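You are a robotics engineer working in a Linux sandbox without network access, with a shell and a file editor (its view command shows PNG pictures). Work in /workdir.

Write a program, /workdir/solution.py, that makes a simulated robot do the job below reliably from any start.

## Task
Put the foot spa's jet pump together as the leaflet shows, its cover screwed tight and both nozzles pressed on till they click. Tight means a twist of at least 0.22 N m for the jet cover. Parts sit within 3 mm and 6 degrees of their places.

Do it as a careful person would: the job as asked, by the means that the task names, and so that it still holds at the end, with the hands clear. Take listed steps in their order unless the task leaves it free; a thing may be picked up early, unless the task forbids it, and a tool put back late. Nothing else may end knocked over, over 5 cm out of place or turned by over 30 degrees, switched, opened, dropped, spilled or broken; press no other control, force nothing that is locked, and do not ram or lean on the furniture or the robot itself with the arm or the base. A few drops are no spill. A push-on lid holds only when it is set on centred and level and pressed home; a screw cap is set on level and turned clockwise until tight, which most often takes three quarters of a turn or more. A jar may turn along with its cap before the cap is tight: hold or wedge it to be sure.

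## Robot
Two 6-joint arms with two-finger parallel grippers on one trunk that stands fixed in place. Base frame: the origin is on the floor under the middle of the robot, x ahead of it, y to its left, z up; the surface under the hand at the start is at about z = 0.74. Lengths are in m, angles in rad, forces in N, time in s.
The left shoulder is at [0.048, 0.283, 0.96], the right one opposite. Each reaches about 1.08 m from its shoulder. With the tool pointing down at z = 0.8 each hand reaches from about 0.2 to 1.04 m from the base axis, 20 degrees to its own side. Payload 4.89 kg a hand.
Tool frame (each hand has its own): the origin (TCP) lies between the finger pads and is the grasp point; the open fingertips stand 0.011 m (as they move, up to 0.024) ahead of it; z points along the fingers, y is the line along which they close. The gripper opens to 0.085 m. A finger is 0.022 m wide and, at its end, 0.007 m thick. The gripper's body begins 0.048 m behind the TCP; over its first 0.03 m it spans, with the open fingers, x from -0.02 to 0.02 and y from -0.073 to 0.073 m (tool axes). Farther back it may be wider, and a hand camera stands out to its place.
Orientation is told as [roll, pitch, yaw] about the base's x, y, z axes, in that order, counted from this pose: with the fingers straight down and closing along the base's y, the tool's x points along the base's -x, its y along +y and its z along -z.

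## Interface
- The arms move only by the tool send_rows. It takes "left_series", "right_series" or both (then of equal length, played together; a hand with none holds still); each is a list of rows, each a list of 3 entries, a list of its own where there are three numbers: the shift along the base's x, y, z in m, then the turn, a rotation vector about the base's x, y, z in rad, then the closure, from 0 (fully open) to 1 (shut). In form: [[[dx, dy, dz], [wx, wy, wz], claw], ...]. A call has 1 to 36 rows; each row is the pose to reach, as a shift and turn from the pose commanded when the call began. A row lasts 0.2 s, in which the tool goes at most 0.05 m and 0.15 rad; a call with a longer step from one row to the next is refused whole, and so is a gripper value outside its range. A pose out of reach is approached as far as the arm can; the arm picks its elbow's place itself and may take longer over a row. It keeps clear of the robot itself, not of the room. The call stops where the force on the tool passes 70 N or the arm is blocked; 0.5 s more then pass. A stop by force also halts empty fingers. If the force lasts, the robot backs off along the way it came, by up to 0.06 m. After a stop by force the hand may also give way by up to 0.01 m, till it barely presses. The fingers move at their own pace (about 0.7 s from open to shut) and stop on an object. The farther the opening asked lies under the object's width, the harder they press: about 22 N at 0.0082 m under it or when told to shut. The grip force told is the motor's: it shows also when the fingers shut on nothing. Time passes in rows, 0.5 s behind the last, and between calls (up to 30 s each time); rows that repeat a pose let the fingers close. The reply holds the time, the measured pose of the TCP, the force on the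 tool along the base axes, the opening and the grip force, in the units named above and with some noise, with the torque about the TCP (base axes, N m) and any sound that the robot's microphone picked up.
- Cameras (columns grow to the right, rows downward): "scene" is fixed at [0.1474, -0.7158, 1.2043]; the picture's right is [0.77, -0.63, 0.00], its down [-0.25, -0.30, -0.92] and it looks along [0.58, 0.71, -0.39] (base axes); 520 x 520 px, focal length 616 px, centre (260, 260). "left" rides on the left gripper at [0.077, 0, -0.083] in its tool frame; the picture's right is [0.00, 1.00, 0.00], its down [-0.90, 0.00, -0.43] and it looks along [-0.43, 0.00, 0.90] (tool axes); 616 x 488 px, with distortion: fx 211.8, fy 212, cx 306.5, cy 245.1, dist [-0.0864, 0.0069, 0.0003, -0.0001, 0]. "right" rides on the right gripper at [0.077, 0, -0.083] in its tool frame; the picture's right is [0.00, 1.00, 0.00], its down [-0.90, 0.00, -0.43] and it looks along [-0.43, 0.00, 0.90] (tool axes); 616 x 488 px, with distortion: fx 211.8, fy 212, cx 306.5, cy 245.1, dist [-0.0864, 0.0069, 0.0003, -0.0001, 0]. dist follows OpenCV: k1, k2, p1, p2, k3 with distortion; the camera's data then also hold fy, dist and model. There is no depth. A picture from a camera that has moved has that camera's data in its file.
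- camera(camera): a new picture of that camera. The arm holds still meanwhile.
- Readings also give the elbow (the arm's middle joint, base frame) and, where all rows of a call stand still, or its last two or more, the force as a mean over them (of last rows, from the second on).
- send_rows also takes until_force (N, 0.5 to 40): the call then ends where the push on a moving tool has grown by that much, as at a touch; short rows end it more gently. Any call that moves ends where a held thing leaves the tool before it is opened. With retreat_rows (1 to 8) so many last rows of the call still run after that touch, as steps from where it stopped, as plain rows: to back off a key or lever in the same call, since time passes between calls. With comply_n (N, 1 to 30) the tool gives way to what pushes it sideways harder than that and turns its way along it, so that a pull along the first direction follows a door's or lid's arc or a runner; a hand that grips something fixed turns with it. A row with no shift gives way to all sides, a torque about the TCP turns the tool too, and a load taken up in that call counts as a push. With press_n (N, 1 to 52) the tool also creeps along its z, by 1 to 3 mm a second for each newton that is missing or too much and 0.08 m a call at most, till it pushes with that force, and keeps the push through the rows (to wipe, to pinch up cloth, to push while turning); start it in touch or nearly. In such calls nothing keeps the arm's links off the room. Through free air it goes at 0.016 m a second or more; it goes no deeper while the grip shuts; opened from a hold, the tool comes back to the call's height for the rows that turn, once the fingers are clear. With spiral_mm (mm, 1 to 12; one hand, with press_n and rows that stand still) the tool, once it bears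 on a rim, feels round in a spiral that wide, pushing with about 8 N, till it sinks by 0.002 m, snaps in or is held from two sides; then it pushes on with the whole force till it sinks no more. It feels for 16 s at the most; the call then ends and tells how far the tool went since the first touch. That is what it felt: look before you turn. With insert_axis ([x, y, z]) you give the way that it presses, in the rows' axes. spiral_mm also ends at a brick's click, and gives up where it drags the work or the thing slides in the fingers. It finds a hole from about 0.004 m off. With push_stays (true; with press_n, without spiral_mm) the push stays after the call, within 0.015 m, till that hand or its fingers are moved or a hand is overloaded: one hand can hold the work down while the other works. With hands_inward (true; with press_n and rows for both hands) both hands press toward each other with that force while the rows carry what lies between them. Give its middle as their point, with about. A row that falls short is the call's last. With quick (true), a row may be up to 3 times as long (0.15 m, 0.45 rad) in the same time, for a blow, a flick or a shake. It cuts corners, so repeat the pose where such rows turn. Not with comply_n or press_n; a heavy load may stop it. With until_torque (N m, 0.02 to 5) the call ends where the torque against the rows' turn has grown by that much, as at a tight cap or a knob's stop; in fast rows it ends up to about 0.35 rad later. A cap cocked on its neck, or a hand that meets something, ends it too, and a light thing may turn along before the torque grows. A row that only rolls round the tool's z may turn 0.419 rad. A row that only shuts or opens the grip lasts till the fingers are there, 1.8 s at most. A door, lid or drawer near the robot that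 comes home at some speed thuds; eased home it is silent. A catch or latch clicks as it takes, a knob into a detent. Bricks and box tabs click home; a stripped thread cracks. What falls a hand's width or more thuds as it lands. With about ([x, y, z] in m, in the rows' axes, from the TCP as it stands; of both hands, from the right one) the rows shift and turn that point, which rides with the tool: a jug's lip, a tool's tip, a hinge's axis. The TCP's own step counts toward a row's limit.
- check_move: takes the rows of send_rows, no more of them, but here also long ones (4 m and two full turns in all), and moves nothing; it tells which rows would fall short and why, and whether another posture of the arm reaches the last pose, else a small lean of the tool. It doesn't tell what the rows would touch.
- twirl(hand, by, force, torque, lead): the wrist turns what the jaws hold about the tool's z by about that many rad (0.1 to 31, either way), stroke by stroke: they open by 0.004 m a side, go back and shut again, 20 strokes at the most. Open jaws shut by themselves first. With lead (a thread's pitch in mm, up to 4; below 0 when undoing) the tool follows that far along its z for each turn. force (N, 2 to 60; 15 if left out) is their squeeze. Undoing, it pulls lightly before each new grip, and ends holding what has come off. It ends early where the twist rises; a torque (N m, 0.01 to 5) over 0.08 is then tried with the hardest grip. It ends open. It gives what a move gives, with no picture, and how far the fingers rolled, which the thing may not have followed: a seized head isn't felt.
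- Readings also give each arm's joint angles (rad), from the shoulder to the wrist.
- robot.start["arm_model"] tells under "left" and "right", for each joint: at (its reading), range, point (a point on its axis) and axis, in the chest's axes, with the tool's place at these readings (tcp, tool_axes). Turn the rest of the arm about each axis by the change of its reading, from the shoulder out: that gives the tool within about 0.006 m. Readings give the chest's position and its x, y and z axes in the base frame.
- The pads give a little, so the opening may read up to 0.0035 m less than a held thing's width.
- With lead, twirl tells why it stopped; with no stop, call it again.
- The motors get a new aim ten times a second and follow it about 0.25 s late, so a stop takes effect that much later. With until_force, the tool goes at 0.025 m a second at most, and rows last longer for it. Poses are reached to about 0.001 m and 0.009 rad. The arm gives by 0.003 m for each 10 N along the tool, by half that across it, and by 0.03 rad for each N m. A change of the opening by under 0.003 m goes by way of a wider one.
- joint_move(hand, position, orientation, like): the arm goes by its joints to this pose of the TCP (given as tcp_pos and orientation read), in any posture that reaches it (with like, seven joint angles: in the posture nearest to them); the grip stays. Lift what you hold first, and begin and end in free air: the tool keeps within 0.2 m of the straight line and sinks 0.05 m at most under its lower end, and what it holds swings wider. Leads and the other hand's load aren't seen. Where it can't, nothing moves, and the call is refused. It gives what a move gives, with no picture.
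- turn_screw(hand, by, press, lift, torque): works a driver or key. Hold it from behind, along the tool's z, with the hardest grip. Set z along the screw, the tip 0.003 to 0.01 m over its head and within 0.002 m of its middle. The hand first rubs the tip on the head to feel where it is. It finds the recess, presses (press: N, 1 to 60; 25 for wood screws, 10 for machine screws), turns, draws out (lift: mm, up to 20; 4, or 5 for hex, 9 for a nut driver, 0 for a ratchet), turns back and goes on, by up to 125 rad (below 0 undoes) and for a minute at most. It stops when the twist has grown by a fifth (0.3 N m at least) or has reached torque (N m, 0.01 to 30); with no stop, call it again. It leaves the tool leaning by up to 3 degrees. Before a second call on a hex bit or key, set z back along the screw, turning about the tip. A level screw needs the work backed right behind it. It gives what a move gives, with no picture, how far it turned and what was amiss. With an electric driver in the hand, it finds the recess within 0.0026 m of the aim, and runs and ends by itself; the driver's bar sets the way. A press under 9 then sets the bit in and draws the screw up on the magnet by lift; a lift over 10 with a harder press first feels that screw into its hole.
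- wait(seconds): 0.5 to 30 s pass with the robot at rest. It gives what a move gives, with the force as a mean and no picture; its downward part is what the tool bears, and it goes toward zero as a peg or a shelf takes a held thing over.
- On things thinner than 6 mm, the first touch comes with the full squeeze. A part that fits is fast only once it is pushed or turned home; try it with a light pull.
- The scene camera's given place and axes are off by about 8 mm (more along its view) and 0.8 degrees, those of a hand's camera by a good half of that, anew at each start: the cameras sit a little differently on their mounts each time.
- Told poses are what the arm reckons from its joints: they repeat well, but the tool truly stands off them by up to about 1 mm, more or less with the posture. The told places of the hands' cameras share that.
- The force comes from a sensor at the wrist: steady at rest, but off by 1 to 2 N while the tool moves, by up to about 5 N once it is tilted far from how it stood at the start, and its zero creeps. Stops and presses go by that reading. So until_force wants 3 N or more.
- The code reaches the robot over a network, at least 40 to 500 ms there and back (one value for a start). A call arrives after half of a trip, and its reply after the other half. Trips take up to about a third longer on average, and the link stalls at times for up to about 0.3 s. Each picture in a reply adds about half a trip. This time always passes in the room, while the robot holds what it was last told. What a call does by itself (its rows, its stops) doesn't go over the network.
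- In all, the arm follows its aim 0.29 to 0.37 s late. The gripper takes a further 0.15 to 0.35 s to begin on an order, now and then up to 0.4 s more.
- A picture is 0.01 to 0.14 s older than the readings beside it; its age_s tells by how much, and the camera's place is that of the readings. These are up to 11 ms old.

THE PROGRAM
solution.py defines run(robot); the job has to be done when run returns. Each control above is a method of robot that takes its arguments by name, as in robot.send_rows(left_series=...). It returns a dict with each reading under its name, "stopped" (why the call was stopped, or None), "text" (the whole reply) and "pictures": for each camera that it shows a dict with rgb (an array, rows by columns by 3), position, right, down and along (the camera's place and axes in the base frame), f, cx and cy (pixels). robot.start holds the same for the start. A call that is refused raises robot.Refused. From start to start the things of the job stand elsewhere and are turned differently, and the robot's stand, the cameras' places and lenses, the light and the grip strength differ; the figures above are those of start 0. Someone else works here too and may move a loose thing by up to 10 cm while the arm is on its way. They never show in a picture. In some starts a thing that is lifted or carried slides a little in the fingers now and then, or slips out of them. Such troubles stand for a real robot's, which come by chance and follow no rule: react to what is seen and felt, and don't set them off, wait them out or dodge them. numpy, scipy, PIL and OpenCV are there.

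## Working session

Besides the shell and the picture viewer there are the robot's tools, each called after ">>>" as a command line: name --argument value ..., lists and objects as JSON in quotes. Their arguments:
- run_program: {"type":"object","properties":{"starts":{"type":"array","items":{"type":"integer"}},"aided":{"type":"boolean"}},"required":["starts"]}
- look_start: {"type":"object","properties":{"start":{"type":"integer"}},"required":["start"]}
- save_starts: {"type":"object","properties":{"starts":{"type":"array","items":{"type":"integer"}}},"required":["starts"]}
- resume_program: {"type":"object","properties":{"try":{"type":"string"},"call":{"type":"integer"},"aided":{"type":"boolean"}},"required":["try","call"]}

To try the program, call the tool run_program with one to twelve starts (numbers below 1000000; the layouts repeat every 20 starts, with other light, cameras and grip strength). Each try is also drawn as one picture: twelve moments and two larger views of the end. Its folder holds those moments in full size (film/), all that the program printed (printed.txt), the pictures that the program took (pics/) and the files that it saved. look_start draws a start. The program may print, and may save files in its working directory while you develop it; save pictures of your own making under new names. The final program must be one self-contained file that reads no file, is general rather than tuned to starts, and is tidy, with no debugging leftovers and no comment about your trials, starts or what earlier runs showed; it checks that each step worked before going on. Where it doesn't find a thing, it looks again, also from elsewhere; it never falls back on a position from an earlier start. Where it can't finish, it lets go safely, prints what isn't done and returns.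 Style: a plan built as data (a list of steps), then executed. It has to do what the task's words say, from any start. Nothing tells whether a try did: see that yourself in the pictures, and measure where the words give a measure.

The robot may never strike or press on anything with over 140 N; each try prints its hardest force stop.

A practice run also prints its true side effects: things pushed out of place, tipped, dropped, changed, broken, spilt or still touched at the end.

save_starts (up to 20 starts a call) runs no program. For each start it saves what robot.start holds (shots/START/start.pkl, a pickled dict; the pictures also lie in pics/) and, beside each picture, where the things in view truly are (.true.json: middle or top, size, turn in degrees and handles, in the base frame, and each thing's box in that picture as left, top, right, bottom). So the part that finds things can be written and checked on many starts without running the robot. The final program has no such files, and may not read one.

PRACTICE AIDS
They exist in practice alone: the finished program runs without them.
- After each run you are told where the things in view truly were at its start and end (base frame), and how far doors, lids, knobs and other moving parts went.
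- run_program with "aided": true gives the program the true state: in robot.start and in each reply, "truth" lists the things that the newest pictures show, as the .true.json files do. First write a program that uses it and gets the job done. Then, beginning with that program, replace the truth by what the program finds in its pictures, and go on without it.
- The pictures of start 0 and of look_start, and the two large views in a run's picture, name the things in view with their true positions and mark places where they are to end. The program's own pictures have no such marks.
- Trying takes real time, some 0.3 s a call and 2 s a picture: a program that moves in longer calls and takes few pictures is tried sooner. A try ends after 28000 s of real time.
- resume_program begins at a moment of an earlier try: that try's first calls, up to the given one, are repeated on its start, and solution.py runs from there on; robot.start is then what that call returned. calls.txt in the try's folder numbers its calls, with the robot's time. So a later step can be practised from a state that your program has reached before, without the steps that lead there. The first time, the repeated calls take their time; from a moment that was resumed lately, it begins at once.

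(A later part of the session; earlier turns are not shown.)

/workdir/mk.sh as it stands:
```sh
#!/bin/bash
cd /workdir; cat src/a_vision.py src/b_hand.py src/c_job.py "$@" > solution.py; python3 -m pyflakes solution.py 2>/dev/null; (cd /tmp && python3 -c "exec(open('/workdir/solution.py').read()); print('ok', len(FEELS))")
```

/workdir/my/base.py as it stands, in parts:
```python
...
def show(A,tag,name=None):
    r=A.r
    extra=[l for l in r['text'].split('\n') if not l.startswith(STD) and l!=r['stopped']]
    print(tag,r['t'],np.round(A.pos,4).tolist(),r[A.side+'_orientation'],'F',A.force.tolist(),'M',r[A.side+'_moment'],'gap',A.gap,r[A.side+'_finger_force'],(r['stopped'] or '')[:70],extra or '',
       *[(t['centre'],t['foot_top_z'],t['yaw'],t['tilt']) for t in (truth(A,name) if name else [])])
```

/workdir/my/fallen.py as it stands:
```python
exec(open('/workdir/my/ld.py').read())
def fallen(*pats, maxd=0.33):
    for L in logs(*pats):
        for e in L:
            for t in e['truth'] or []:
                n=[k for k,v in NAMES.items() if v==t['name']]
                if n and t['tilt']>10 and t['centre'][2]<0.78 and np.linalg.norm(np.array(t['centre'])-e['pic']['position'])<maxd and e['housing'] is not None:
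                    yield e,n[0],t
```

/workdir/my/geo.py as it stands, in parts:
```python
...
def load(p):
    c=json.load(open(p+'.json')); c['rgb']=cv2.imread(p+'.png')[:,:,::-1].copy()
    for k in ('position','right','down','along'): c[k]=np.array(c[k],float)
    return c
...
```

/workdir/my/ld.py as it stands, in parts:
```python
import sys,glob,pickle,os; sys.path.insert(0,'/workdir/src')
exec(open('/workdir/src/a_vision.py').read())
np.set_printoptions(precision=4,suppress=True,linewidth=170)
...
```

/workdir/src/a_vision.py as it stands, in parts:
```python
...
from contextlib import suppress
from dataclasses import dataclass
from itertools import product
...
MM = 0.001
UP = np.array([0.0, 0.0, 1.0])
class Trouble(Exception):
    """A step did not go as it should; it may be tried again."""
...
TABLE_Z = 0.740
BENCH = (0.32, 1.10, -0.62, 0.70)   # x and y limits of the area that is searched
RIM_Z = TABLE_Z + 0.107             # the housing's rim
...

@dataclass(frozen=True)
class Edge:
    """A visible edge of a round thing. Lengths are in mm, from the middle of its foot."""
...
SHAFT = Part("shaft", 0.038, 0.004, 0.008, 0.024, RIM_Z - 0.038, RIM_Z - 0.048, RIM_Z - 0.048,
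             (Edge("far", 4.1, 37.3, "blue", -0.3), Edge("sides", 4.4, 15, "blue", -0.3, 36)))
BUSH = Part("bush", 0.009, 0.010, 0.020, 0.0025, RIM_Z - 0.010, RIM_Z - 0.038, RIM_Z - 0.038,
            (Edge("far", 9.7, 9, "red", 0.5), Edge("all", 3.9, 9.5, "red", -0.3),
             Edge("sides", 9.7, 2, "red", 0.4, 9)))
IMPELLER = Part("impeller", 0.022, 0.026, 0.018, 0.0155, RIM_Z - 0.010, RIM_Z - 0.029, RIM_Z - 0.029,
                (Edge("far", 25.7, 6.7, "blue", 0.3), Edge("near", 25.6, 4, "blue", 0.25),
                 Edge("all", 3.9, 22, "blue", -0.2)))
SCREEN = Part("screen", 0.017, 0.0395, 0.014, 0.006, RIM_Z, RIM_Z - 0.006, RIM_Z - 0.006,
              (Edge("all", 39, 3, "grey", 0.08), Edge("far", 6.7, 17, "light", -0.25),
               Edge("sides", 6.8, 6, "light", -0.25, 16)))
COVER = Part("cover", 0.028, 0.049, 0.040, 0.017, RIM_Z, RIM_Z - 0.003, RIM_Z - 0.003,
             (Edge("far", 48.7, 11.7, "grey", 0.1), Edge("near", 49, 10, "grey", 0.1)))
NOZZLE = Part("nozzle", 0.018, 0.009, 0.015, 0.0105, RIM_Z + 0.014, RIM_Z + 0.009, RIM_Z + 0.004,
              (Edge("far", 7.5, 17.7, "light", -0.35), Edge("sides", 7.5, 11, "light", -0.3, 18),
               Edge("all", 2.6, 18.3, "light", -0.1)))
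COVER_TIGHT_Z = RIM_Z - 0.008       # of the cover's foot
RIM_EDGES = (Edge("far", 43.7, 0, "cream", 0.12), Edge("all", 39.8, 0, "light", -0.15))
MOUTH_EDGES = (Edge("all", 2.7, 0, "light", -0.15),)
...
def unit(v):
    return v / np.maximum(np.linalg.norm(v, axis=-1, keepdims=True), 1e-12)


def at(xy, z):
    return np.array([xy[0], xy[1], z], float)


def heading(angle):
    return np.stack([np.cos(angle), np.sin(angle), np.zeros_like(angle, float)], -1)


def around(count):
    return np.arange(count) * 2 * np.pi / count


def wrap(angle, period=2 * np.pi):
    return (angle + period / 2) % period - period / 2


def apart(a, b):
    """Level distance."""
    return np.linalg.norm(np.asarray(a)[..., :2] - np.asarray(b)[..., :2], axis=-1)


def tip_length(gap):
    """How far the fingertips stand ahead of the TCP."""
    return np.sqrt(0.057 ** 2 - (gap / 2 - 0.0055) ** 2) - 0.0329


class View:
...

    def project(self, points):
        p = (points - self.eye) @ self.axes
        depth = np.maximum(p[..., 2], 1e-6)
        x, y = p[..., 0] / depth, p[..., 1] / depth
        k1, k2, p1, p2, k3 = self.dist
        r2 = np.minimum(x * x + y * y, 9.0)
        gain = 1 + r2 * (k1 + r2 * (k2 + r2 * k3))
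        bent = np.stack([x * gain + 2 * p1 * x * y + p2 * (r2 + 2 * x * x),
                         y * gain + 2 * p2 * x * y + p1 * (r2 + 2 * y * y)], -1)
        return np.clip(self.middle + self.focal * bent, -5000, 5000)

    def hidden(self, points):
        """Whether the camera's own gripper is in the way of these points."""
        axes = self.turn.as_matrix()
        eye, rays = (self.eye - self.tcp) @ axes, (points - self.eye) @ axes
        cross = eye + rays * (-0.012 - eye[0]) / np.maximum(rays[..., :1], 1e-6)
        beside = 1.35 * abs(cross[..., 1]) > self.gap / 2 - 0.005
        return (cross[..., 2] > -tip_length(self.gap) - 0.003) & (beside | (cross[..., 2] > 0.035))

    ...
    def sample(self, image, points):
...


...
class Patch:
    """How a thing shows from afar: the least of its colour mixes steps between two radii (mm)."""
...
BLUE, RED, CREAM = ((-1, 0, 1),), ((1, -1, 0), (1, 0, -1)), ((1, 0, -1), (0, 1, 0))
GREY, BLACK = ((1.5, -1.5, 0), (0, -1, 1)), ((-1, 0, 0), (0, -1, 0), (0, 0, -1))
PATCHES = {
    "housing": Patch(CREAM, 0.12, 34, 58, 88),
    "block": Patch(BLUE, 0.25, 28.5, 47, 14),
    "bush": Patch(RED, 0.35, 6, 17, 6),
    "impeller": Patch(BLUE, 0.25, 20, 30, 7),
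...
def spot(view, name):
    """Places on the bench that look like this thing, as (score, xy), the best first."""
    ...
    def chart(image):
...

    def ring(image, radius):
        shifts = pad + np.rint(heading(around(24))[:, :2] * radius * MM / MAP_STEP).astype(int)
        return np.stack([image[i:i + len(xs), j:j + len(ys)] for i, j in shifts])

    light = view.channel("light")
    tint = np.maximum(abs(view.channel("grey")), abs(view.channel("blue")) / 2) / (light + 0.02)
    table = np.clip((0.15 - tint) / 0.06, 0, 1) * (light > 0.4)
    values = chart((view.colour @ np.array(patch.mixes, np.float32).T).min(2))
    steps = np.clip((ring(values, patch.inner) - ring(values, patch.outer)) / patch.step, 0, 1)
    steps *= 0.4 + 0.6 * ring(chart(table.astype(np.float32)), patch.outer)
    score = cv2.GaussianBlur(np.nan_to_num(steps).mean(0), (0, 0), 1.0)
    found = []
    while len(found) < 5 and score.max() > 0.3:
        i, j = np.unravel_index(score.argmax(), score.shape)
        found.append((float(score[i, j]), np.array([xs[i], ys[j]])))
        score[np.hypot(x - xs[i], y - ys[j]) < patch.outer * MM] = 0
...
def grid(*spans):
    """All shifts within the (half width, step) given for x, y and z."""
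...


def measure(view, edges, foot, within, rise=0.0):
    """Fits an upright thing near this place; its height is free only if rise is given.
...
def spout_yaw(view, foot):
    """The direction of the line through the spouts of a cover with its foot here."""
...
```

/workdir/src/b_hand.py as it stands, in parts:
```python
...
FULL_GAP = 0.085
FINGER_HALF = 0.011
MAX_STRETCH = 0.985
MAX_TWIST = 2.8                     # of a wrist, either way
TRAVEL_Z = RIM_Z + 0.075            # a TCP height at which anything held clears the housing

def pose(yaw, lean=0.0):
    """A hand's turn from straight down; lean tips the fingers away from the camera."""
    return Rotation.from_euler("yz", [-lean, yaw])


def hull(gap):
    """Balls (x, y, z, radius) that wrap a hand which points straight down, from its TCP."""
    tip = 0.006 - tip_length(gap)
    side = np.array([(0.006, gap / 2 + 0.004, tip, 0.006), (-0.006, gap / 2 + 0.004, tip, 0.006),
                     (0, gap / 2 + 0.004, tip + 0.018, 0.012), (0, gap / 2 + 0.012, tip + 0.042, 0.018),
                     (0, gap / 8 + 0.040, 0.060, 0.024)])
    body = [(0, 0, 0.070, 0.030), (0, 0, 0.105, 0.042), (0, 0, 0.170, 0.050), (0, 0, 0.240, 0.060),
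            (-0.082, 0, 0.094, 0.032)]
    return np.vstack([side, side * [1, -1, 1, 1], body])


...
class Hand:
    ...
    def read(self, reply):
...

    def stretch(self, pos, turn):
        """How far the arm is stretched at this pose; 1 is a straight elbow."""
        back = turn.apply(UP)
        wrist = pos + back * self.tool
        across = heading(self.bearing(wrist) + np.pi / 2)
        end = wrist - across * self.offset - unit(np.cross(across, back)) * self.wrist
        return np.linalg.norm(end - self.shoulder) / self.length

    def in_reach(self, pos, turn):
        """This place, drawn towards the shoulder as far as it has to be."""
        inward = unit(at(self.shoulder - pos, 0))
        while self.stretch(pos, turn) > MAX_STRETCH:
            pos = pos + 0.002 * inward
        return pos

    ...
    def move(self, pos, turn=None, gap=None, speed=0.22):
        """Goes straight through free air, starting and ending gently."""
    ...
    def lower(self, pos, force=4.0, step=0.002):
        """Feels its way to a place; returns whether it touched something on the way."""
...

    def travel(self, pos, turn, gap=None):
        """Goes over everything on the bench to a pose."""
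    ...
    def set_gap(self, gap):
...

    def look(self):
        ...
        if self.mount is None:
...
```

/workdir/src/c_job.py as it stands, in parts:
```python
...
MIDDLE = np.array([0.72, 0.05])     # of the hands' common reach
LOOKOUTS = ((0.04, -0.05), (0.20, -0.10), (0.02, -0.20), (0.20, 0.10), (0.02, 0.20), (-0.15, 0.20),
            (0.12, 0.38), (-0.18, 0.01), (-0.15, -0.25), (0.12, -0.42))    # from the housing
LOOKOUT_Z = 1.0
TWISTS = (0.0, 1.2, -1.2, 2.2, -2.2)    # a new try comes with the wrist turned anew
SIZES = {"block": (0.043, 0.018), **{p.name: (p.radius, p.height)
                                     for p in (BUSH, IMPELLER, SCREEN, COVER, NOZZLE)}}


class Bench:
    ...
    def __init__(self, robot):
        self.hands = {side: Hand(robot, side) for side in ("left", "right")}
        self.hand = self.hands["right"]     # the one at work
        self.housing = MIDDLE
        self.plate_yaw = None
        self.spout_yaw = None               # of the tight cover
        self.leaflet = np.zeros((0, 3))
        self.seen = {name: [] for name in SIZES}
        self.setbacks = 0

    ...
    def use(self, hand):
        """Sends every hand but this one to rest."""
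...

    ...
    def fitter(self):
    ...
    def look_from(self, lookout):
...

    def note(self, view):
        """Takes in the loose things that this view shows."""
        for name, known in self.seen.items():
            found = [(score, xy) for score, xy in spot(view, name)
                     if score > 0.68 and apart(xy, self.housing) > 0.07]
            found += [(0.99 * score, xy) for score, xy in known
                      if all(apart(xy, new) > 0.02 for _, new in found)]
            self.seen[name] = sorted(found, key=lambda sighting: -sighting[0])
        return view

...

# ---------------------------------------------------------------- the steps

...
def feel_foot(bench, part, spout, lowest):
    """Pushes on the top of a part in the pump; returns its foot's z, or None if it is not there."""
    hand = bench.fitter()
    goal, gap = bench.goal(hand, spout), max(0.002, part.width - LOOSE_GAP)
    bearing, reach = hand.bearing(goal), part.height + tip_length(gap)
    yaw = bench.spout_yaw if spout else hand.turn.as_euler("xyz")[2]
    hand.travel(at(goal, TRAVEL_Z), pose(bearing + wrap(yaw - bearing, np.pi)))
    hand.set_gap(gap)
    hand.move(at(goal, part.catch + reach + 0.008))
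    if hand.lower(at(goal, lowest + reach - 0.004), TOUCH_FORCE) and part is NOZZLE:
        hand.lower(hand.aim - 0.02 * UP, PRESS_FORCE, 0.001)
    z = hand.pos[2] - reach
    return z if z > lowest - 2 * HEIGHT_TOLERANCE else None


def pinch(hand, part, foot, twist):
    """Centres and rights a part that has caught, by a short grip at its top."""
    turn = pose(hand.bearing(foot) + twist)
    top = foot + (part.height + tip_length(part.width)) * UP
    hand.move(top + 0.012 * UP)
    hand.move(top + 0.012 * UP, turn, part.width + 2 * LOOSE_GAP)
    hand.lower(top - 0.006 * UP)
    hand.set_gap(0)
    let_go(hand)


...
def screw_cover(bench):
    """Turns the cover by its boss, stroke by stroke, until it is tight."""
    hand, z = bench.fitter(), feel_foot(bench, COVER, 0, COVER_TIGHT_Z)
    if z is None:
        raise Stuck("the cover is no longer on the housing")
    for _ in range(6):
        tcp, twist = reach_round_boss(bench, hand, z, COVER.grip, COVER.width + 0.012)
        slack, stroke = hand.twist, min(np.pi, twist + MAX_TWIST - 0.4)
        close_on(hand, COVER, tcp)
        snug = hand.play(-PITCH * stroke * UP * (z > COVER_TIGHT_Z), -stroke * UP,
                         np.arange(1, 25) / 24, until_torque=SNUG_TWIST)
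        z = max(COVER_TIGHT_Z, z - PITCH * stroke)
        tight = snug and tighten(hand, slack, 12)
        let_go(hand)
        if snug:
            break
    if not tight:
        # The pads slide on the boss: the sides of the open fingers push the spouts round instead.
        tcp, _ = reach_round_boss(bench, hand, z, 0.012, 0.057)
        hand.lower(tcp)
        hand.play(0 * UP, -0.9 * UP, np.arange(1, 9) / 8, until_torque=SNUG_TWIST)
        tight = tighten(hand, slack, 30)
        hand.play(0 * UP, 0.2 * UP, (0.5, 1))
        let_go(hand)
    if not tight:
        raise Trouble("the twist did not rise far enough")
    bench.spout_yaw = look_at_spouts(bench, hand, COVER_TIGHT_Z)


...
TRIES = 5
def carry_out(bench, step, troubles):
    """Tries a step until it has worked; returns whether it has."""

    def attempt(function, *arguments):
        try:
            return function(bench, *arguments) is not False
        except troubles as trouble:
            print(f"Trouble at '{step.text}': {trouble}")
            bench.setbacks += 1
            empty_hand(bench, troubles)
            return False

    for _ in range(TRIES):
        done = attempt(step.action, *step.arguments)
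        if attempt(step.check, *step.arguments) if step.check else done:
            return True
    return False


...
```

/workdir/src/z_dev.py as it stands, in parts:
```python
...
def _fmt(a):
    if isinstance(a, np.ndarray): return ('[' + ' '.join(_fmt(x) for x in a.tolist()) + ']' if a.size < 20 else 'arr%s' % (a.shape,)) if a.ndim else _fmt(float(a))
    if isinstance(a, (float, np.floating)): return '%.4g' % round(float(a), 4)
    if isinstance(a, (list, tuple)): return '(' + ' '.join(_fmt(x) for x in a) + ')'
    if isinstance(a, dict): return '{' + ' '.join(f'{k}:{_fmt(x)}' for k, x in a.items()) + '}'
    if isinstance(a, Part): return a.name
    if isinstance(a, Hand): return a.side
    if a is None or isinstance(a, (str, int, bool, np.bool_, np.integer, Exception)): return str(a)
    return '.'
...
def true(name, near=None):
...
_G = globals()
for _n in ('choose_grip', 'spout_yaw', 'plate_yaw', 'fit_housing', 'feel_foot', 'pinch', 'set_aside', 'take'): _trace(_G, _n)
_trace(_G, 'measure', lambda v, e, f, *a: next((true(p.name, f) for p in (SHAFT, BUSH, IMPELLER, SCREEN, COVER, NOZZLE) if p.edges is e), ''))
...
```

View /workdir/my/a.png

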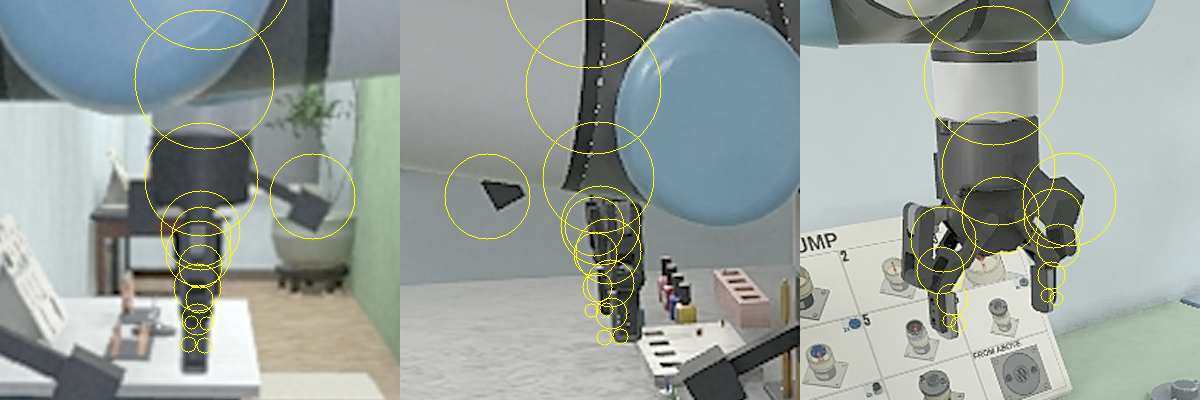

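```bash
cd /workdir && python3 - <<'E'
p='/workdir/src/a_vision.py'; s=open(p).read()
s=s.replace("BENCH = (0.32, 1.10, -0.62, 0.70)","BENCH = (0.26, 1.12, -0.62, 0.70)")
s=s.replace('''RIM_EDGES = (Edge''','''BARE_SHAFT_EDGES = (Edge("far", 4.1, 37.3, "grey", 0.1), Edge("sides", 4.2, 8, "grey", 0.1, 36))
RIM_EDGES = (Edge''')
s=s.replace('''PATCHES = {
''','''WHITE = ((1, 0, 0), (0, 0, 1))
PATCHES = {
''').replace('''    "bush": Patch(''','''    "shaft": Patch(WHITE, 0.15, 2, 24, 6),
    "bush": Patch(''')
s=s.replace('''    def project(self''','''    def least(self, mixes):
        return (self.colour @ np.array(mixes, np.float32).T).min(2)

    def project(self''')
s=s.replace("chart((view.colour @ np.array(patch.mixes, np.float32).T).min(2))","chart(view.least(patch.mixes))")
s=s.replace('''def tip_length(gap):''','''def pose(yaw, lean=0.0):
    """A turn from upright; lean tips the top backwards, which for a hand is towards its camera."""
    return Rotation.from_euler("yz", [-lean, yaw])


def tip_length(gap):''')
s+='''

# ---------------------------------------------------------------- telling how a fallen part lies

@dataclass(frozen=True)
class Shape:
    """A part as a stack of drums. Lengths are in mm and angles in degrees."""
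    mixes: tuple        # its colour, as in Patch
    step: float
    drums: tuple        # (radius, bottom, top, darkness), from the foot up
    tilts: tuple        # at which it comes to rest
    hold: float         # how far from its foot it is gripped when it has fallen over
    steady: float       # the tilt from which it settles on its foot

    @property
    def length(self):
        return self.drums[-1][2] * MM

    def depth(self, tilt):
        """How far it reaches below the middle of its foot at this tilt (rad)."""
        return MM * max(radius * abs(np.sin(tilt)) - height * np.cos(tilt)
                        for radius, *ends, _ in self.drums for height in ends)


SHAPES = {
    "shaft": Shape(WHITE, 0.15, ((4, 0, 38, 0),), (0, 60, 90), 27, 0),
    "bush": Shape(RED, 0.35, ((4, 0, 0, 1), (10, 0, 9, 0), (4, 9, 9, 1)), (0, 90), 12, 30),
    "impeller": Shape(BLUE, 0.25, ((4, 0, 0, 1), (26, 0, 6, 0), (17, 6, 12, 0), (9, 12, 22, 0), (4, 22, 22, 1)),
                      (0, 135, 180), 3, 55),
    "screen": Shape(GREY, 0.06, ((39.5, 0, 3, 0), (7, 3, 17, 0.5)), (0, 157, 180), 1.5, 60),
    "cover": Shape(GREY, 0.08, ((49, 0, 12, 0), (20, 12, 28, 0)), (0, 151, 180), 6, 60),
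    "nozzle": Shape(GREY, 0.06, ((5, 0, 0, 1), (9, 0, 10, 0), (7.5, 10, 18, 1)), (0, 90, 180), 13, 20),
}


class Silhouette:
    """What several views show round a place, to be compared with a shape drawn there."""

    def __init__(self, views, shape, middle, half):
        self.shape, self.blur, self.samples = shape, max(0.002, half / 16), []
        for view in views:
            sight = unit(middle - view.eye)
            across = unit(np.cross(sight, view.axes[:, 0]))
            axes = np.array([across, np.cross(sight, across), sight])
            points = middle + grid((half, half / 20), (half, half / 20), (0, 1)) @ axes
            dark = np.clip((0.65 - view.colour.max(2)) / 0.2, 0, 1)
            own = np.clip((view.least(shape.mixes) - min(map(sum, shape.mixes))) / shape.step, dark, 1)
            seen = np.vstack([view.sample(image, points[None]) for image in (own, dark)]).T
            clear = np.isfinite(seen).all(1) & ~view.hidden(points)
            self.samples.append((view.eye, sight, unit(points - view.eye)[clear], seen[clear]))
        self.seen = np.vstack([sample[3] for sample in self.samples])

    def draw(self, middles, axis, margin=0.0):
        """What the views would show with the shape's middle at each of these places."""
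        layers = []
        for eye, sight, rays, _ in self.samples:
            across = unit(np.cross(rays, axis + 1e-6))
            along = np.cross(across, rays)
            feet = middles - axis * self.shape.length / 2 - eye
            u, v, sine, cosine = feet @ along.T, abs(feet @ across.T), along @ axis, abs(rays @ axis)
            drawn = np.zeros(u.shape + (2,))
            for radius, bottom, top, dark in self.shape.drums[::-1 if sight @ axis > 0 else 1]:
                radius = radius * MM + margin
                half = (top - bottom) * MM / 2 * sine + margin * (1 - cosine)
                half = half + cosine * np.sqrt(np.maximum(radius ** 2 - v ** 2, 0))
                inside = np.minimum(radius - v, half - abs(u + (top + bottom) * MM / 2 * sine))
                drawn += np.clip(inside / self.blur + 0.5, 0, 1)[..., None] * ((1, dark) - drawn)
            layers.append(drawn)
        return np.concatenate(layers, 1)

    def contrast(self, middle, axis):
        """By how much (up to 1) its colour shows more within the shape than round it."""
        body, wider, widest = (self.draw(middle[None], axis, m)[0, :, 0] for m in (0, 0.002, 0.007))
        inside, outside = (mask @ self.seen[:, 0] / (mask.sum() + 1) for mask in (body, widest - wider))
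        return inside - outside


def resting_pose(views, part, xy):
    """Fits a part that may lie any way; returns its foot, yaw, tilt and contrast."""
    shape, size = SHAPES[part.name], max(part.radius, part.height / 2)
    silhouette = Silhouette(views, shape, at(xy, TABLE_Z + 0.012), size + 0.022)
    shifts = grid((0.016, 0.004), (0.016, 0.004), (0, 1))
    if part is SHAFT:
        shifts = grid((0.024, 0.006), (0.024, 0.006), (0.009, 0.018)) + 0.009 * UP
    fits = []
    for tilt in np.radians(shape.tilts):
        middles = at(xy, TABLE_Z + shape.depth(tilt) + shape.length / 2 * np.cos(tilt)) + shifts
        turns = [pose(yaw, tilt) for yaw in around(16 if np.sin(tilt) > 0.01 else 1)]
        errors = np.array([((silhouette.draw(middles, turn.apply(UP)) - silhouette.seen) ** 2).sum((1, 2))
                           for turn in turns])
        i, j = np.unravel_index(errors.argmin(), errors.shape)

        def placed(q, middle=middles[j], turn=turns[i]):
            return middle + q[:3] * MM, turn.apply(unit(at(q[3:] * MM / size, 1)))

        def misses(q, tilt=tilt, placed=placed):
            middle, axis = placed(q)
            unlikely = (0.3 * q[2], 10 * (np.arccos(axis[2]) - tilt))
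            return np.r_[(silhouette.draw(middle[None], axis) - silhouette.seen).ravel(), unlikely]

        fit = least_squares(misses, np.full(5, 0.1), max_nfev=30)
        fits.append((fit.cost, *placed(fit.x)))
    _, middle, axis = min(fits, key=lambda fit: fit[0])
    return (middle - axis * shape.length / 2, np.arctan2(-axis[1], -axis[0]), np.arccos(axis[2]),
            silhouette.contrast(middle, axis))
'''
open(p,'w').write(s)

p='/workdir/src/b_hand.py'; s=open(p).read()
s=s.replace('''def pose(yaw, lean=0.0):
    """A hand's turn from straight down; lean tips the fingers away from the camera."""
    return Rotation.from_euler("yz", [-lean, yaw])


''','')
a=s.index("def hull"); b=s.index("@dataclass\nclass Load")
s=s[:a].rstrip('\n')+'''
# Balls (x, y, z, radius) that wrap a hand pointing straight down, and its camera, from the TCP.
BODY = np.array([(0, 0, 0.070, 0.030), (0, 0, 0.105, 0.042), (0, 0, 0.170, 0.048), (0, 0, 0.240, 0.060),
                 (-0.080, 0, 0.088, 0.027)])


def hull(gap):
    """The balls of BODY and those round the fingers."""
    tip = 0.006 - tip_length(gap)
    finger = np.array([(0.006, gap / 2 + 0.004, tip, 0.006), (-0.006, gap / 2 + 0.004, tip, 0.006),
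                       (0, gap / 2 + 0.004, tip + 0.018, 0.012), (0, gap / 2 + 0.012, tip + 0.042, 0.018),
                       (0, gap / 8 + 0.040, 0.060, 0.024)])
    return np.vstack([BODY, finger, finger * [1, -1, 1, 1]])


'''+s[b:]
a=s.index("    def stretch("); b=s.index("    def in_reach")
s=s[:a]+'''    def links(self, pos, turn):
        """Where the wrist's bend and the forearm's end are at this pose."""
        back = turn.apply(UP)
        wrist = pos + back * self.tool
        across = heading(self.bearing(wrist) + np.pi / 2)
        bend = wrist - unit(np.cross(across, back)) * self.wrist
        return np.array([bend, bend - across * self.offset])

    def stretch(self, pos, turn):
        """How far the arm is stretched at this pose; 1 is a straight elbow."""
        return np.linalg.norm(self.links(pos, turn)[1] - self.shoulder) / self.length

    def room(self, posts, pos, turn, gap):
        """How near hand and wrist come at this pose to the table or to posts (x, y, top, radius)."""
        balls = hull(gap)
        middles = np.vstack([pos + turn.apply(balls[:, :3]), self.links(pos, turn)])
        radii = np.r_[balls[:, 3], 0.07, 0.07]
        return min((post_distance(posts, middles) - radii).min(),
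                   (middles[:, 2] - radii)[:len(BODY)].min() - TABLE_Z)

'''+s[b:]
s=s.replace('''@dataclass
class Load:''','''def post_distance(posts, points):
    """From each point to the nearest of the upright cylinders (x, y, top, radius); below 0 inside."""
    beside, above = apart(points[:, None], posts) - posts[:, 3], points[:, 2:] - posts[:, 2]
    inside = np.minimum(np.maximum(beside, above), 0)
    return (np.hypot(np.maximum(beside, 0), np.maximum(above, 0)) + inside).min(1)


@dataclass
class Load:''')
s=s.replace("MAX_TWIST = 2.8 ","MAX_TWIST = 2.9 ")
open(p,'w').write(s)

p='/workdir/src/c_job.py'; s=open(p).read()
a=s.index("    def note(self, view):"); b=s.index("# ---------------------------------------------------------------- the steps")
s=s[:a]+'''    def fixed_posts(self):
        """The pump and the leaflet, as upright cylinders (x, y, top, radius)."""
        pump = (*self.housing, RIM_Z if self.spout_yaw is None else NOZZLE.home + NOZZLE.height, 0.05)
        return np.array([pump] + [(*point, 0.012) for point in self.leaflet])

    def posts(self):
        """The same with the loose things."""
        loose = [(*s.xy, TABLE_Z + SIZES[s.name][1], SIZES[s.name][0] + 0.002)
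                 for s in self.seen if s.score > SURE]
        return np.vstack([self.fixed_posts(), *loose])

    def in_sight(self, view, xy):
        place = at(xy, TABLE_Z + 0.01)
        ray = place + np.linspace(0, 1, 30)[:, None] * (view.eye - place)
        return (np.isfinite(view.sample(view.colour, place[None, None])).all() and not view.hidden(place)
                and apart(place, view.eye) < view.eye[2] - TABLE_Z + 0.25
                and post_distance(self.fixed_posts(), ray).min() > 0)

    def note(self, view):
        """Takes in the loose things that this view shows, and doubts those that it ought to show."""
        new = [Sighting(name, xy, score if self.in_sight(view, xy) else score / 2)
               for name in SIZES if self.upset or name != "shaft" for score, xy in spot(view, name)]
        new = [s for s in new if s.score > FAINT and apart(s.xy, self.housing) > 0.055]
        for old in self.seen:
            near = self.in_sight(view, old.xy) and apart(old.xy, view.eye) < 0.2
            old.score *= 0.65 if near else 0.99
        ranked, self.seen = sorted(self.seen + new, key=lambda s: -s.score), []
        for s in ranked:
            if all(s.name != other.name or apart(s.xy, other.xy) > 0.02 for other in self.seen):
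                self.seen.append(s)
        return view

    def forget(self, place, radius):
        self.seen = [s for s in self.seen if apart(s.xy, place) > radius]

    def search(self, part):
        """Yields sightings that may be this part, and looks from more sides when they run out."""
        names, tried = (part.name, "block") if part is SHAFT else (part.name,), []
        for lookout, least in ((None, SURE), *product(LOOKOUTS, [SURE]), (None, FAINT)):
            if lookout:
                self.note(self.look_from(lookout))
            while fresh := [s for s in self.seen if s.name in names and s.score > least
                            and sum(apart(s.xy, xy) < 0.015 for xy in tried) < 1 + (s.score > SURE)]:
                tried.append(fresh[0].xy)
                yield fresh[0]
                self.setbacks += 1
                if len(tried) > 15:
                    return


# ---------------------------------------------------------------- taking parts up

LEANS = (0.0, 0.15, -0.15, 0.3, -0.3, 0.45, -0.45, 0.6, 0.78)
SET_DOWN_LEAN = 1.3                 # about as far as a hand can lean at the table, camera on top
UPRIGHT = 0.3                       # a part that is tilted more has fallen over
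SPARE_GAP = 0.022                   # round a part that is to be gripped
LOOSE_GAP = 0.008                   # round a part that is let go


@dataclass
class Grip:
    """A way to grip a part. A fallen part's top is tilted towards the hand's camera."""
    part: Part
    foot: np.ndarray
    yaw: float
    tilt: float = 0.0
    lean: float = 0.0
    hand: Hand = None

    @property
    def turn(self):
        return pose(self.yaw, self.lean)

    @property
    def width(self):
        return 2 * self.part.radius if self.tilt else self.part.width

    @property
    def gap(self):
        return min(FULL_GAP, self.width + SPARE_GAP)

    @property
    def tcp(self):
        shape, tip, dip = SHAPES[self.part.name], tip_length(self.width), abs(np.sin(self.lean))
        if self.tilt:
            tips = self.foot + pose(self.yaw, self.tilt).apply(shape.hold * MM * UP) - self.turn.apply(0.005 * UP)
            lowest = self.foot[2] - shape.depth(self.tilt) + 0.0012 + FINGER_HALF * dip
            return at(tips, max(tips[2], lowest)) + self.turn.apply(tip * UP)
        back = np.clip(0.02 * self.lean, -0.006, 0.006)     # towards the fingers' low corner
        height = self.part.grip + (FINGER_HALF - abs(back)) * dip
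        return self.foot + height * UP + self.turn.apply([back, 0, tip])


def crowding(clearance):
    return 30 * max(0, 0.02 - clearance) + 200 * max(0, 0.006 - clearance)


def best_grip(bench, hands, grips):
    """Of these grips, the one with the most room and the least ado, with its hand and lean."""
    part, posts, fitters, rated = grips[0].part, bench.posts(), bench.fitters(), []
    for hand, grip, lean in product(hands, grips, LEANS):
        bearing = hand.bearing(grip.foot + pose(grip.yaw, lean).apply(hand.tool * UP))
        twist = wrap(grip.yaw - bearing)
        grip = replace(grip, yaw=bearing + np.clip(twist, -MAX_TWIST, MAX_TWIST), lean=lean, hand=hand)
        tcp, turn = grip.tcp, grip.turn
        stretch = hand.stretch(tcp, turn)
        if stretch > MAX_STRETCH - 0.005:
            continue
        lean_needed = grip.tilt - np.radians(SHAPES[part.name].steady) - SET_DOWN_LEAN
        cost = (stretch + abs(lean) + 4 * max(0, lean_needed - lean) + 0.5 * bool(lean or hand not in fitters)
                + 0.1 * (hand is not bench.hand) + 0.02 * abs(twist - bench.twist)
                + 2 * max(0, abs(twist) - MAX_TWIST))
        if not rated or cost < rated[-1][0]:
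            on_the_way = (tcp + hand.in_reach(at(tcp, TRAVEL_Z), turn)) / 2
            clearance = min(hand.room(posts, place, turn, grip.gap) for place in (tcp, on_the_way))
            cost += crowding(clearance)
            if clearance > -0.02 and (not rated or cost < rated[-1][0]):
                rated.append((cost, grip))
    if not rated:
        raise Trouble(f"no hand can get at the {part.name}")
    return rated[-1][1]


def upright_grips(part, foot, spouts=None):
    yaws = [yaw for yaw in around(32) if spouts is None or abs(wrap(yaw - spouts, np.pi)) < 0.5]
    return [Grip(part, foot, yaw) for yaw in yaws]


def fallen_grips(part, foot, yaw, tilt):
    if 2 * part.radius > FULL_GAP:
        raise Trouble(f"the {part.name} has turned over, and is too wide to be gripped like that")
    if tilt > np.pi - 0.15:
        return [Grip(part, foot, yaw, np.pi) for yaw in around(32)]
    grips = [Grip(part, foot, yaw, tilt)]
    if part in (SHAFT, BUSH):           # their two ends are alike
        grips.append(Grip(part, foot + pose(yaw, tilt).apply(part.height * UP), yaw + np.pi, np.pi - tilt))
    return grips


def hover(hand, place, turn, z=TRAVEL_Z):
    hand.travel(hand.in_reach(at(place, z), turn), turn, FULL_GAP)


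def close_on(hand, tcp, width):
    """Goes down round something and grips it."""
    if hand.lower(tcp, step=0.004):
        if hand.pos[2] > tcp[2] + 0.003:
            raise Trouble("the fingers met something on their way down")
        hand.move(hand.aim + 0.001 * UP)
    hand.set_gap(0)
    if abs(hand.gap - width) > 0.004:
        raise Trouble("the fingers did not close on the part")


def pick_up(grip, spouts=None):
    hand = grip.hand
    hand.move(hand.in_reach(grip.tcp + (0.03 if grip.tilt else 0.017) * UP, grip.turn), grip.turn, grip.gap)
    close_on(hand, grip.tcp, grip.width)
    held = grip.turn.inv().apply(grip.foot - hand.pos) * [1, 0, 1]
    hand.load = Load(grip.part, held, grip.lean - grip.tilt, 0.0 if spouts is None else spouts - grip.yaw)
    hand.move(hand.aim + 0.015 * UP, speed=0.08)
    return hand


def examine(hand, part, xy):
    """Looks at a part from three sides to tell how it lies."""
    views = []
    for twist in (-2.0, 0.0, 2.0):
        turn = pose(hand.bearing(xy) + twist)
        (hand.move if views else hand.travel)(hand.in_reach(at(xy, RIM_Z + 0.045), turn), turn, FULL_GAP)
        views.append(hand.look())
    return resting_pose(views, part, xy)


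def take(bench, part, sighting):
    """Looks closely at a sighting; if the part is there, returns the hand that has taken it up."""
    xy, rest = sighting.xy, TABLE_Z + 0.006 * (sighting.name == "block")
    edges = BARE_SHAFT_EDGES if sighting.name == "shaft" else part.edges
    bench.forget(xy, part.radius + 0.008)
    grip = best_grip(bench, bench.hands.values(), upright_grips(part, at(xy, rest)))
    hand = bench.use(grip.hand)
    hover(hand, xy, grip.turn)
    view = bench.note(hand.look())
    xy = next((s.xy for s in bench.seen if s.name == sighting.name and apart(s.xy, xy) < 0.02), xy)
    bench.forget(xy, part.radius + 0.008)
    if bench.upset:
        xy, yaw, tilt, contrast = examine(hand, part, xy)
        if contrast < 0.45:
            return None
        if tilt > UPRIGHT:
            grip = best_grip(bench, [hand], fallen_grips(part, xy, yaw, tilt))
            hover(hand, grip.tcp, grip.turn)
            return pick_up(grip)
    foot, agreement = measure(view, edges, at(xy, rest), 0.008)
    if agreement < 0.35:
        return None
    spouts = spout_yaw(view, foot) if part is COVER else None
    grip = best_grip(bench, [hand], upright_grips(part, foot, spouts))
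    hover(hand, foot, grip.turn)
    close = hand.in_reach(grip.tcp + (part.height - part.grip + 0.012) * UP, grip.turn)
    hand.move(close, grip.turn, FULL_GAP if part.radius > 0.03 else grip.gap)
    grip.foot, agreement = measure(hand.look(), edges, foot, 0.006)
    if agreement > (0.7 if part is NOZZLE else 0.4):
        return pick_up(grip, spouts)
    hover(hand, foot, grip.turn, LOOKOUT_Z - 0.03)
    bench.note(hand.look())
    return None


def set_down_pose(load):
    """The lean at which the load stands on the table as upright as it can, and the TCP from there."""
    for lean in np.linspace(max(load.lean, -1.45), 0, 80):
        turn = pose(0, lean)
        tcp = SHAPES[load.part.name].depth(lean - load.lean) * UP - turn.apply(load.foot)
        if tcp[2] + (turn.apply(BODY[:, :3])[:, 2] - BODY[:, 3]).min() > 0.004:
            break
    return lean, tcp


def set_aside(bench, hand):
    """Stands the held part on a free place from which it can be taken to the pump."""
    part, posts, fitters, places = hand.load.part, bench.posts(), bench.fitters(), []
    lean, offset = set_down_pose(hand.load)
    for foot in at(MIDDLE - [0.09, 0], TABLE_Z) + grid((0.18, 0.03), (0.36, 0.03), (0, 1)):
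        level = pose(hand.bearing(foot))
        turn, tcp = level * pose(0, lean), foot + level.apply(offset)
        stretch = max(hand.stretch(at(tcp, TRAVEL_Z), turn), hand.stretch(at(tcp, TRAVEL_Z), level),
                      min(fitter.stretch(at(foot, TRAVEL_Z), level) for fitter in fitters))
        free = (apart(posts, foot) - posts[:, 3]).min() - part.radius
        clearance = min(hand.room(posts, tcp + 0.02 * UP, turn, hand.gap + SPARE_GAP) / 2, free / 3)
        cost = crowding(clearance) + 50 * max(0, stretch - 0.95) + 0.1 * apart(foot, hand.aim)
        places.append((cost, foot, tcp, level, turn))
    _, foot, tcp, level, turn = min(places, key=lambda place: place[0])
    hand.travel(at(tcp, TRAVEL_Z), level)
    hand.travel(tcp + 0.035 * UP, turn)
    if not hand.lower(tcp + 0.006 * UP, step=0.005):
        hand.lower(tcp - 0.003 * UP, 3.0, 0.0007)
    let_go(hand, SPARE_GAP)
    hand.move(hand.aim, level)
    bench.upset |= part is SHAFT
    bench.seen.insert(0, Sighting(part.name, foot[:2], 1.0))


def let_go(hand, spare=LOOSE_GAP):
    hand.set_gap(hand.gap + spare)
    hand.move(hand.in_reach(at(hand.aim, max(hand.aim[2], TRAVEL_Z)), hand.turn))


def fetch(bench, part):
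    """Returns a hand that holds the part upright and reaches the pump with it."""
    for _ in range(6):
        hand = next(filter(None, (take(bench, part, sighting) for sighting in bench.search(part))), None)
        if hand is None:
            raise Trouble(f"the {part.name} was not found")
        if hand.load.lean == 0 and hand in bench.fitters():
            return hand
        set_aside(bench, hand)
    raise Trouble(f"the {part.name} could not be stood up")


'''+s[b:]
s=s.replace('''SIZES = {"block": (0.043, 0.018), **{p.name: (p.radius, p.height)
                                     for p in (BUSH, IMPELLER, SCREEN, COVER, NOZZLE)}}
''','''SIZES = {"block": (0.040, 0.018), **{p.name: (p.radius, p.height)
                                     for p in (SHAFT, BUSH, IMPELLER, SCREEN, COVER, NOZZLE)}}
SURE, FAINT = 0.68, 0.4             # scores of sightings


@dataclass
class Sighting:
    name: str
    xy: np.ndarray
    score: float
''')
s=s.replace('''        self.seen = {name: [] for name in SIZES}
''','''        self.seen = []                      # sightings, the surest first
        self.upset = False                  # whether the part that is due may have fallen over
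''')
s=s.replace("close_on(hand, COVER, tcp)","close_on(hand, tcp, COVER.width)")
s=s.replace('''    z = hand.pos[2] - reach
''','''    z = hand.pos[2] - reach
    let_go(hand)
''')
s=s.replace('''    hand.move(top + 0.012 * UP)
    hand.move(top + 0.012 * UP, turn, part.width + 2 * LOOSE_GAP)
''','''    hand.travel(top + 0.012 * UP, turn, part.width + 2 * LOOSE_GAP)
''')
s=s.replace('''            bench.setbacks += 1
            empty_hand''','''            bench.setbacks += 1
            bench.upset = True
            empty_hand''')
s=s.replace('''    for _ in range(TRIES):
        done =''','''    bench.upset = False
    for _ in range(TRIES):
        done =''')
open(p,'w').write(s)
E
sed -i 's/^from dataclasses import dataclass/from dataclasses import dataclass, replace/' src/a_vision.py
sed -i "s/for _n in ('choose_grip', /_trace(_G, 'resting_pose', lambda v, p, xy: true(p.name, at(xy, .75)))\nfor _n in ('best_grip', 'set_down_pose', /; s/    if isinstance(a, Hand): return a.side/    if isinstance(a, Hand): return a.side\n    if isinstance(a, Sighting): return _fmt((a.name, a.xy, a.score))\n    if isinstance(a, Grip): return _fmt((a.hand, a.yaw, a.lean, a.tilt)) if a.hand else ''/; s/return '(' + ' '.join(_fmt(x) for x in a) + ')'/return '(' + ' '.join(filter(None, map(_fmt, a))) + ')'/" src/z_dev.py
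cat > src/x_sab.py <<'E'

# sabotage: after the first pick of each part, put it down fallen over
_fetch = fetch; _DONE = set()
def fetch(bench, part):
    hand = _fetch(bench, part); key = _STATE['step'].text
    if key in _DONE or part is COVER: return hand
    _DONE.add(key); rng = np.random.default_rng(int(hand.pos[0] * 1e5))
    posts = bench.posts(); s = 1 if hand.side == 'left' else -1
    cand = [(x, s * y) for x in np.arange(.45, .6, .02) for y in np.arange(.1, .45, .03)]
    cand = [c for c in cand if hand.stretch(at(c, .93), pose(hand.bearing(c), -1.5)) < .96 and hand.room(posts, at(c, .81), pose(hand.bearing(c), -1.5), .085) > .01]
    xy = max(cand, key=lambda c: (apart(posts, c) - posts[:, 3]).min()); b = hand.bearing(xy)
    if part in (IMPELLER, SCREEN) or (part is NOZZLE and 'second' in key):
        hand.travel(at(xy, TABLE_Z + .01) - pose(b).apply(hand.load.foot), pose(b)); hand.lower(hand.aim - .015 * UP); let_go(hand)
        g = Grip(replace(part, grip=.002, width=.052) if part is IMPELLER else part, at(xy, TABLE_Z), b, 0, 0.72, hand)
        hover(hand, g.tcp, g.turn); pick_up(g)
    lean = -1.52 if part is not SHAFT else -0.6
    hand.travel(at(xy, TRAVEL_Z), pose(b))
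    yaw = b + (rng.uniform(-2.5, 2.5) if part is SHAFT else rng.uniform(-.3, .3))
    hand.travel(at(xy, .795 if part is not SHAFT else .785), pose(yaw, lean)); let_go(hand, .03); hand.move(hand.aim, pose(b))
    hand.look(); note('LANDED', part.name, true(part.name, at(xy, .75)))
    raise Trouble('sabotage')
E
./mk.sh src/z_dev.py src/x_sab.py
python3 - <<'E'
import time
exec(open('/workdir/my/fallen.py').read())
P={p.name:p for p in (SHAFT,BUSH,IMPELLER,SCREEN,COVER,NOZZLE)}
G={}
for e,n,t in fallen('012','013','014',maxd=0.29): G.setdefault((e['run'],n,tuple(t['centre'])),[]).append((e,t))
for k,v in G.items():
    if len(v)<2: continue
    V=[view(e) for e,_ in v[:3]]; c=np.array(k[2]); t0=time.time(); f,y,tl,q=resting_pose(V,P[k[1]],c[:2]+[.007,-.005])
    print(k,v[0][1]['yaw'],v[0][1]['tilt'],'->',(f+pose(y,tl).apply(P[k[1]].height/2*UP)-c)*1000,np.degrees([y,tl]).round(),round(q,2),round(time.time()-t0,1),[[round(s,2) for s,xy in spot(w,k[1]) if apart(xy,c)<.025][:1] for w in V])
E
```

```text
ok 23
('012_start4', 'impeller', (0.689, 0.221, 0.751)) -49.0 180 -> [-1.6693  0.2542  0.8462] [ 77. 178.] 0.91 1.1 [[0.8], [0.76], [0.51]]
('013_start14', 'shaft', (0.633, 0.349, 0.744)) -89.0 90 -> [-0.4596  0.952  -1.831 ] [-178.   91.] 0.82 0.8 [[0.86], [0.86], [0.87]]
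('013_start9', 'shaft', (0.446, 0.344, 0.744)) -86.0 90 -> [-0.6654  0.956  -1.9238] [-175.   90.] 0.84 0.8 [[0.92], [0.87], [0.87]]
('013_start9', 'bush', (0.622, 0.417, 0.744)) -131.0 180 -> [-0.9904  0.2603  2.2503] [151.   1.] 0.94 0.6 [[0.97], [0.95], [0.94]]
('014_start48', 'nozzle', (0.604, 0.027, 0.749)) -46.0 90 -> [ 0.7729  1.6747 -2.5794] [-142.   84.] 0.72 0.7 [[0.86], [0.83], [0.58]]
('014_start48', 'nozzle', (0.606, 0.023, 0.749)) -84.0 90 -> [-0.4975  1.897   0.7981] [-166.   87.] 0.65 0.5 [[0.8], [0.55]]
('014_start48', 'nozzle', (0.606, 0.025, 0.749)) -71.0 90 -> [ 0.258   1.4732 -0.771 ] [-163.   83.] 0.67 0.5 [[0.76], [0.5]]
```

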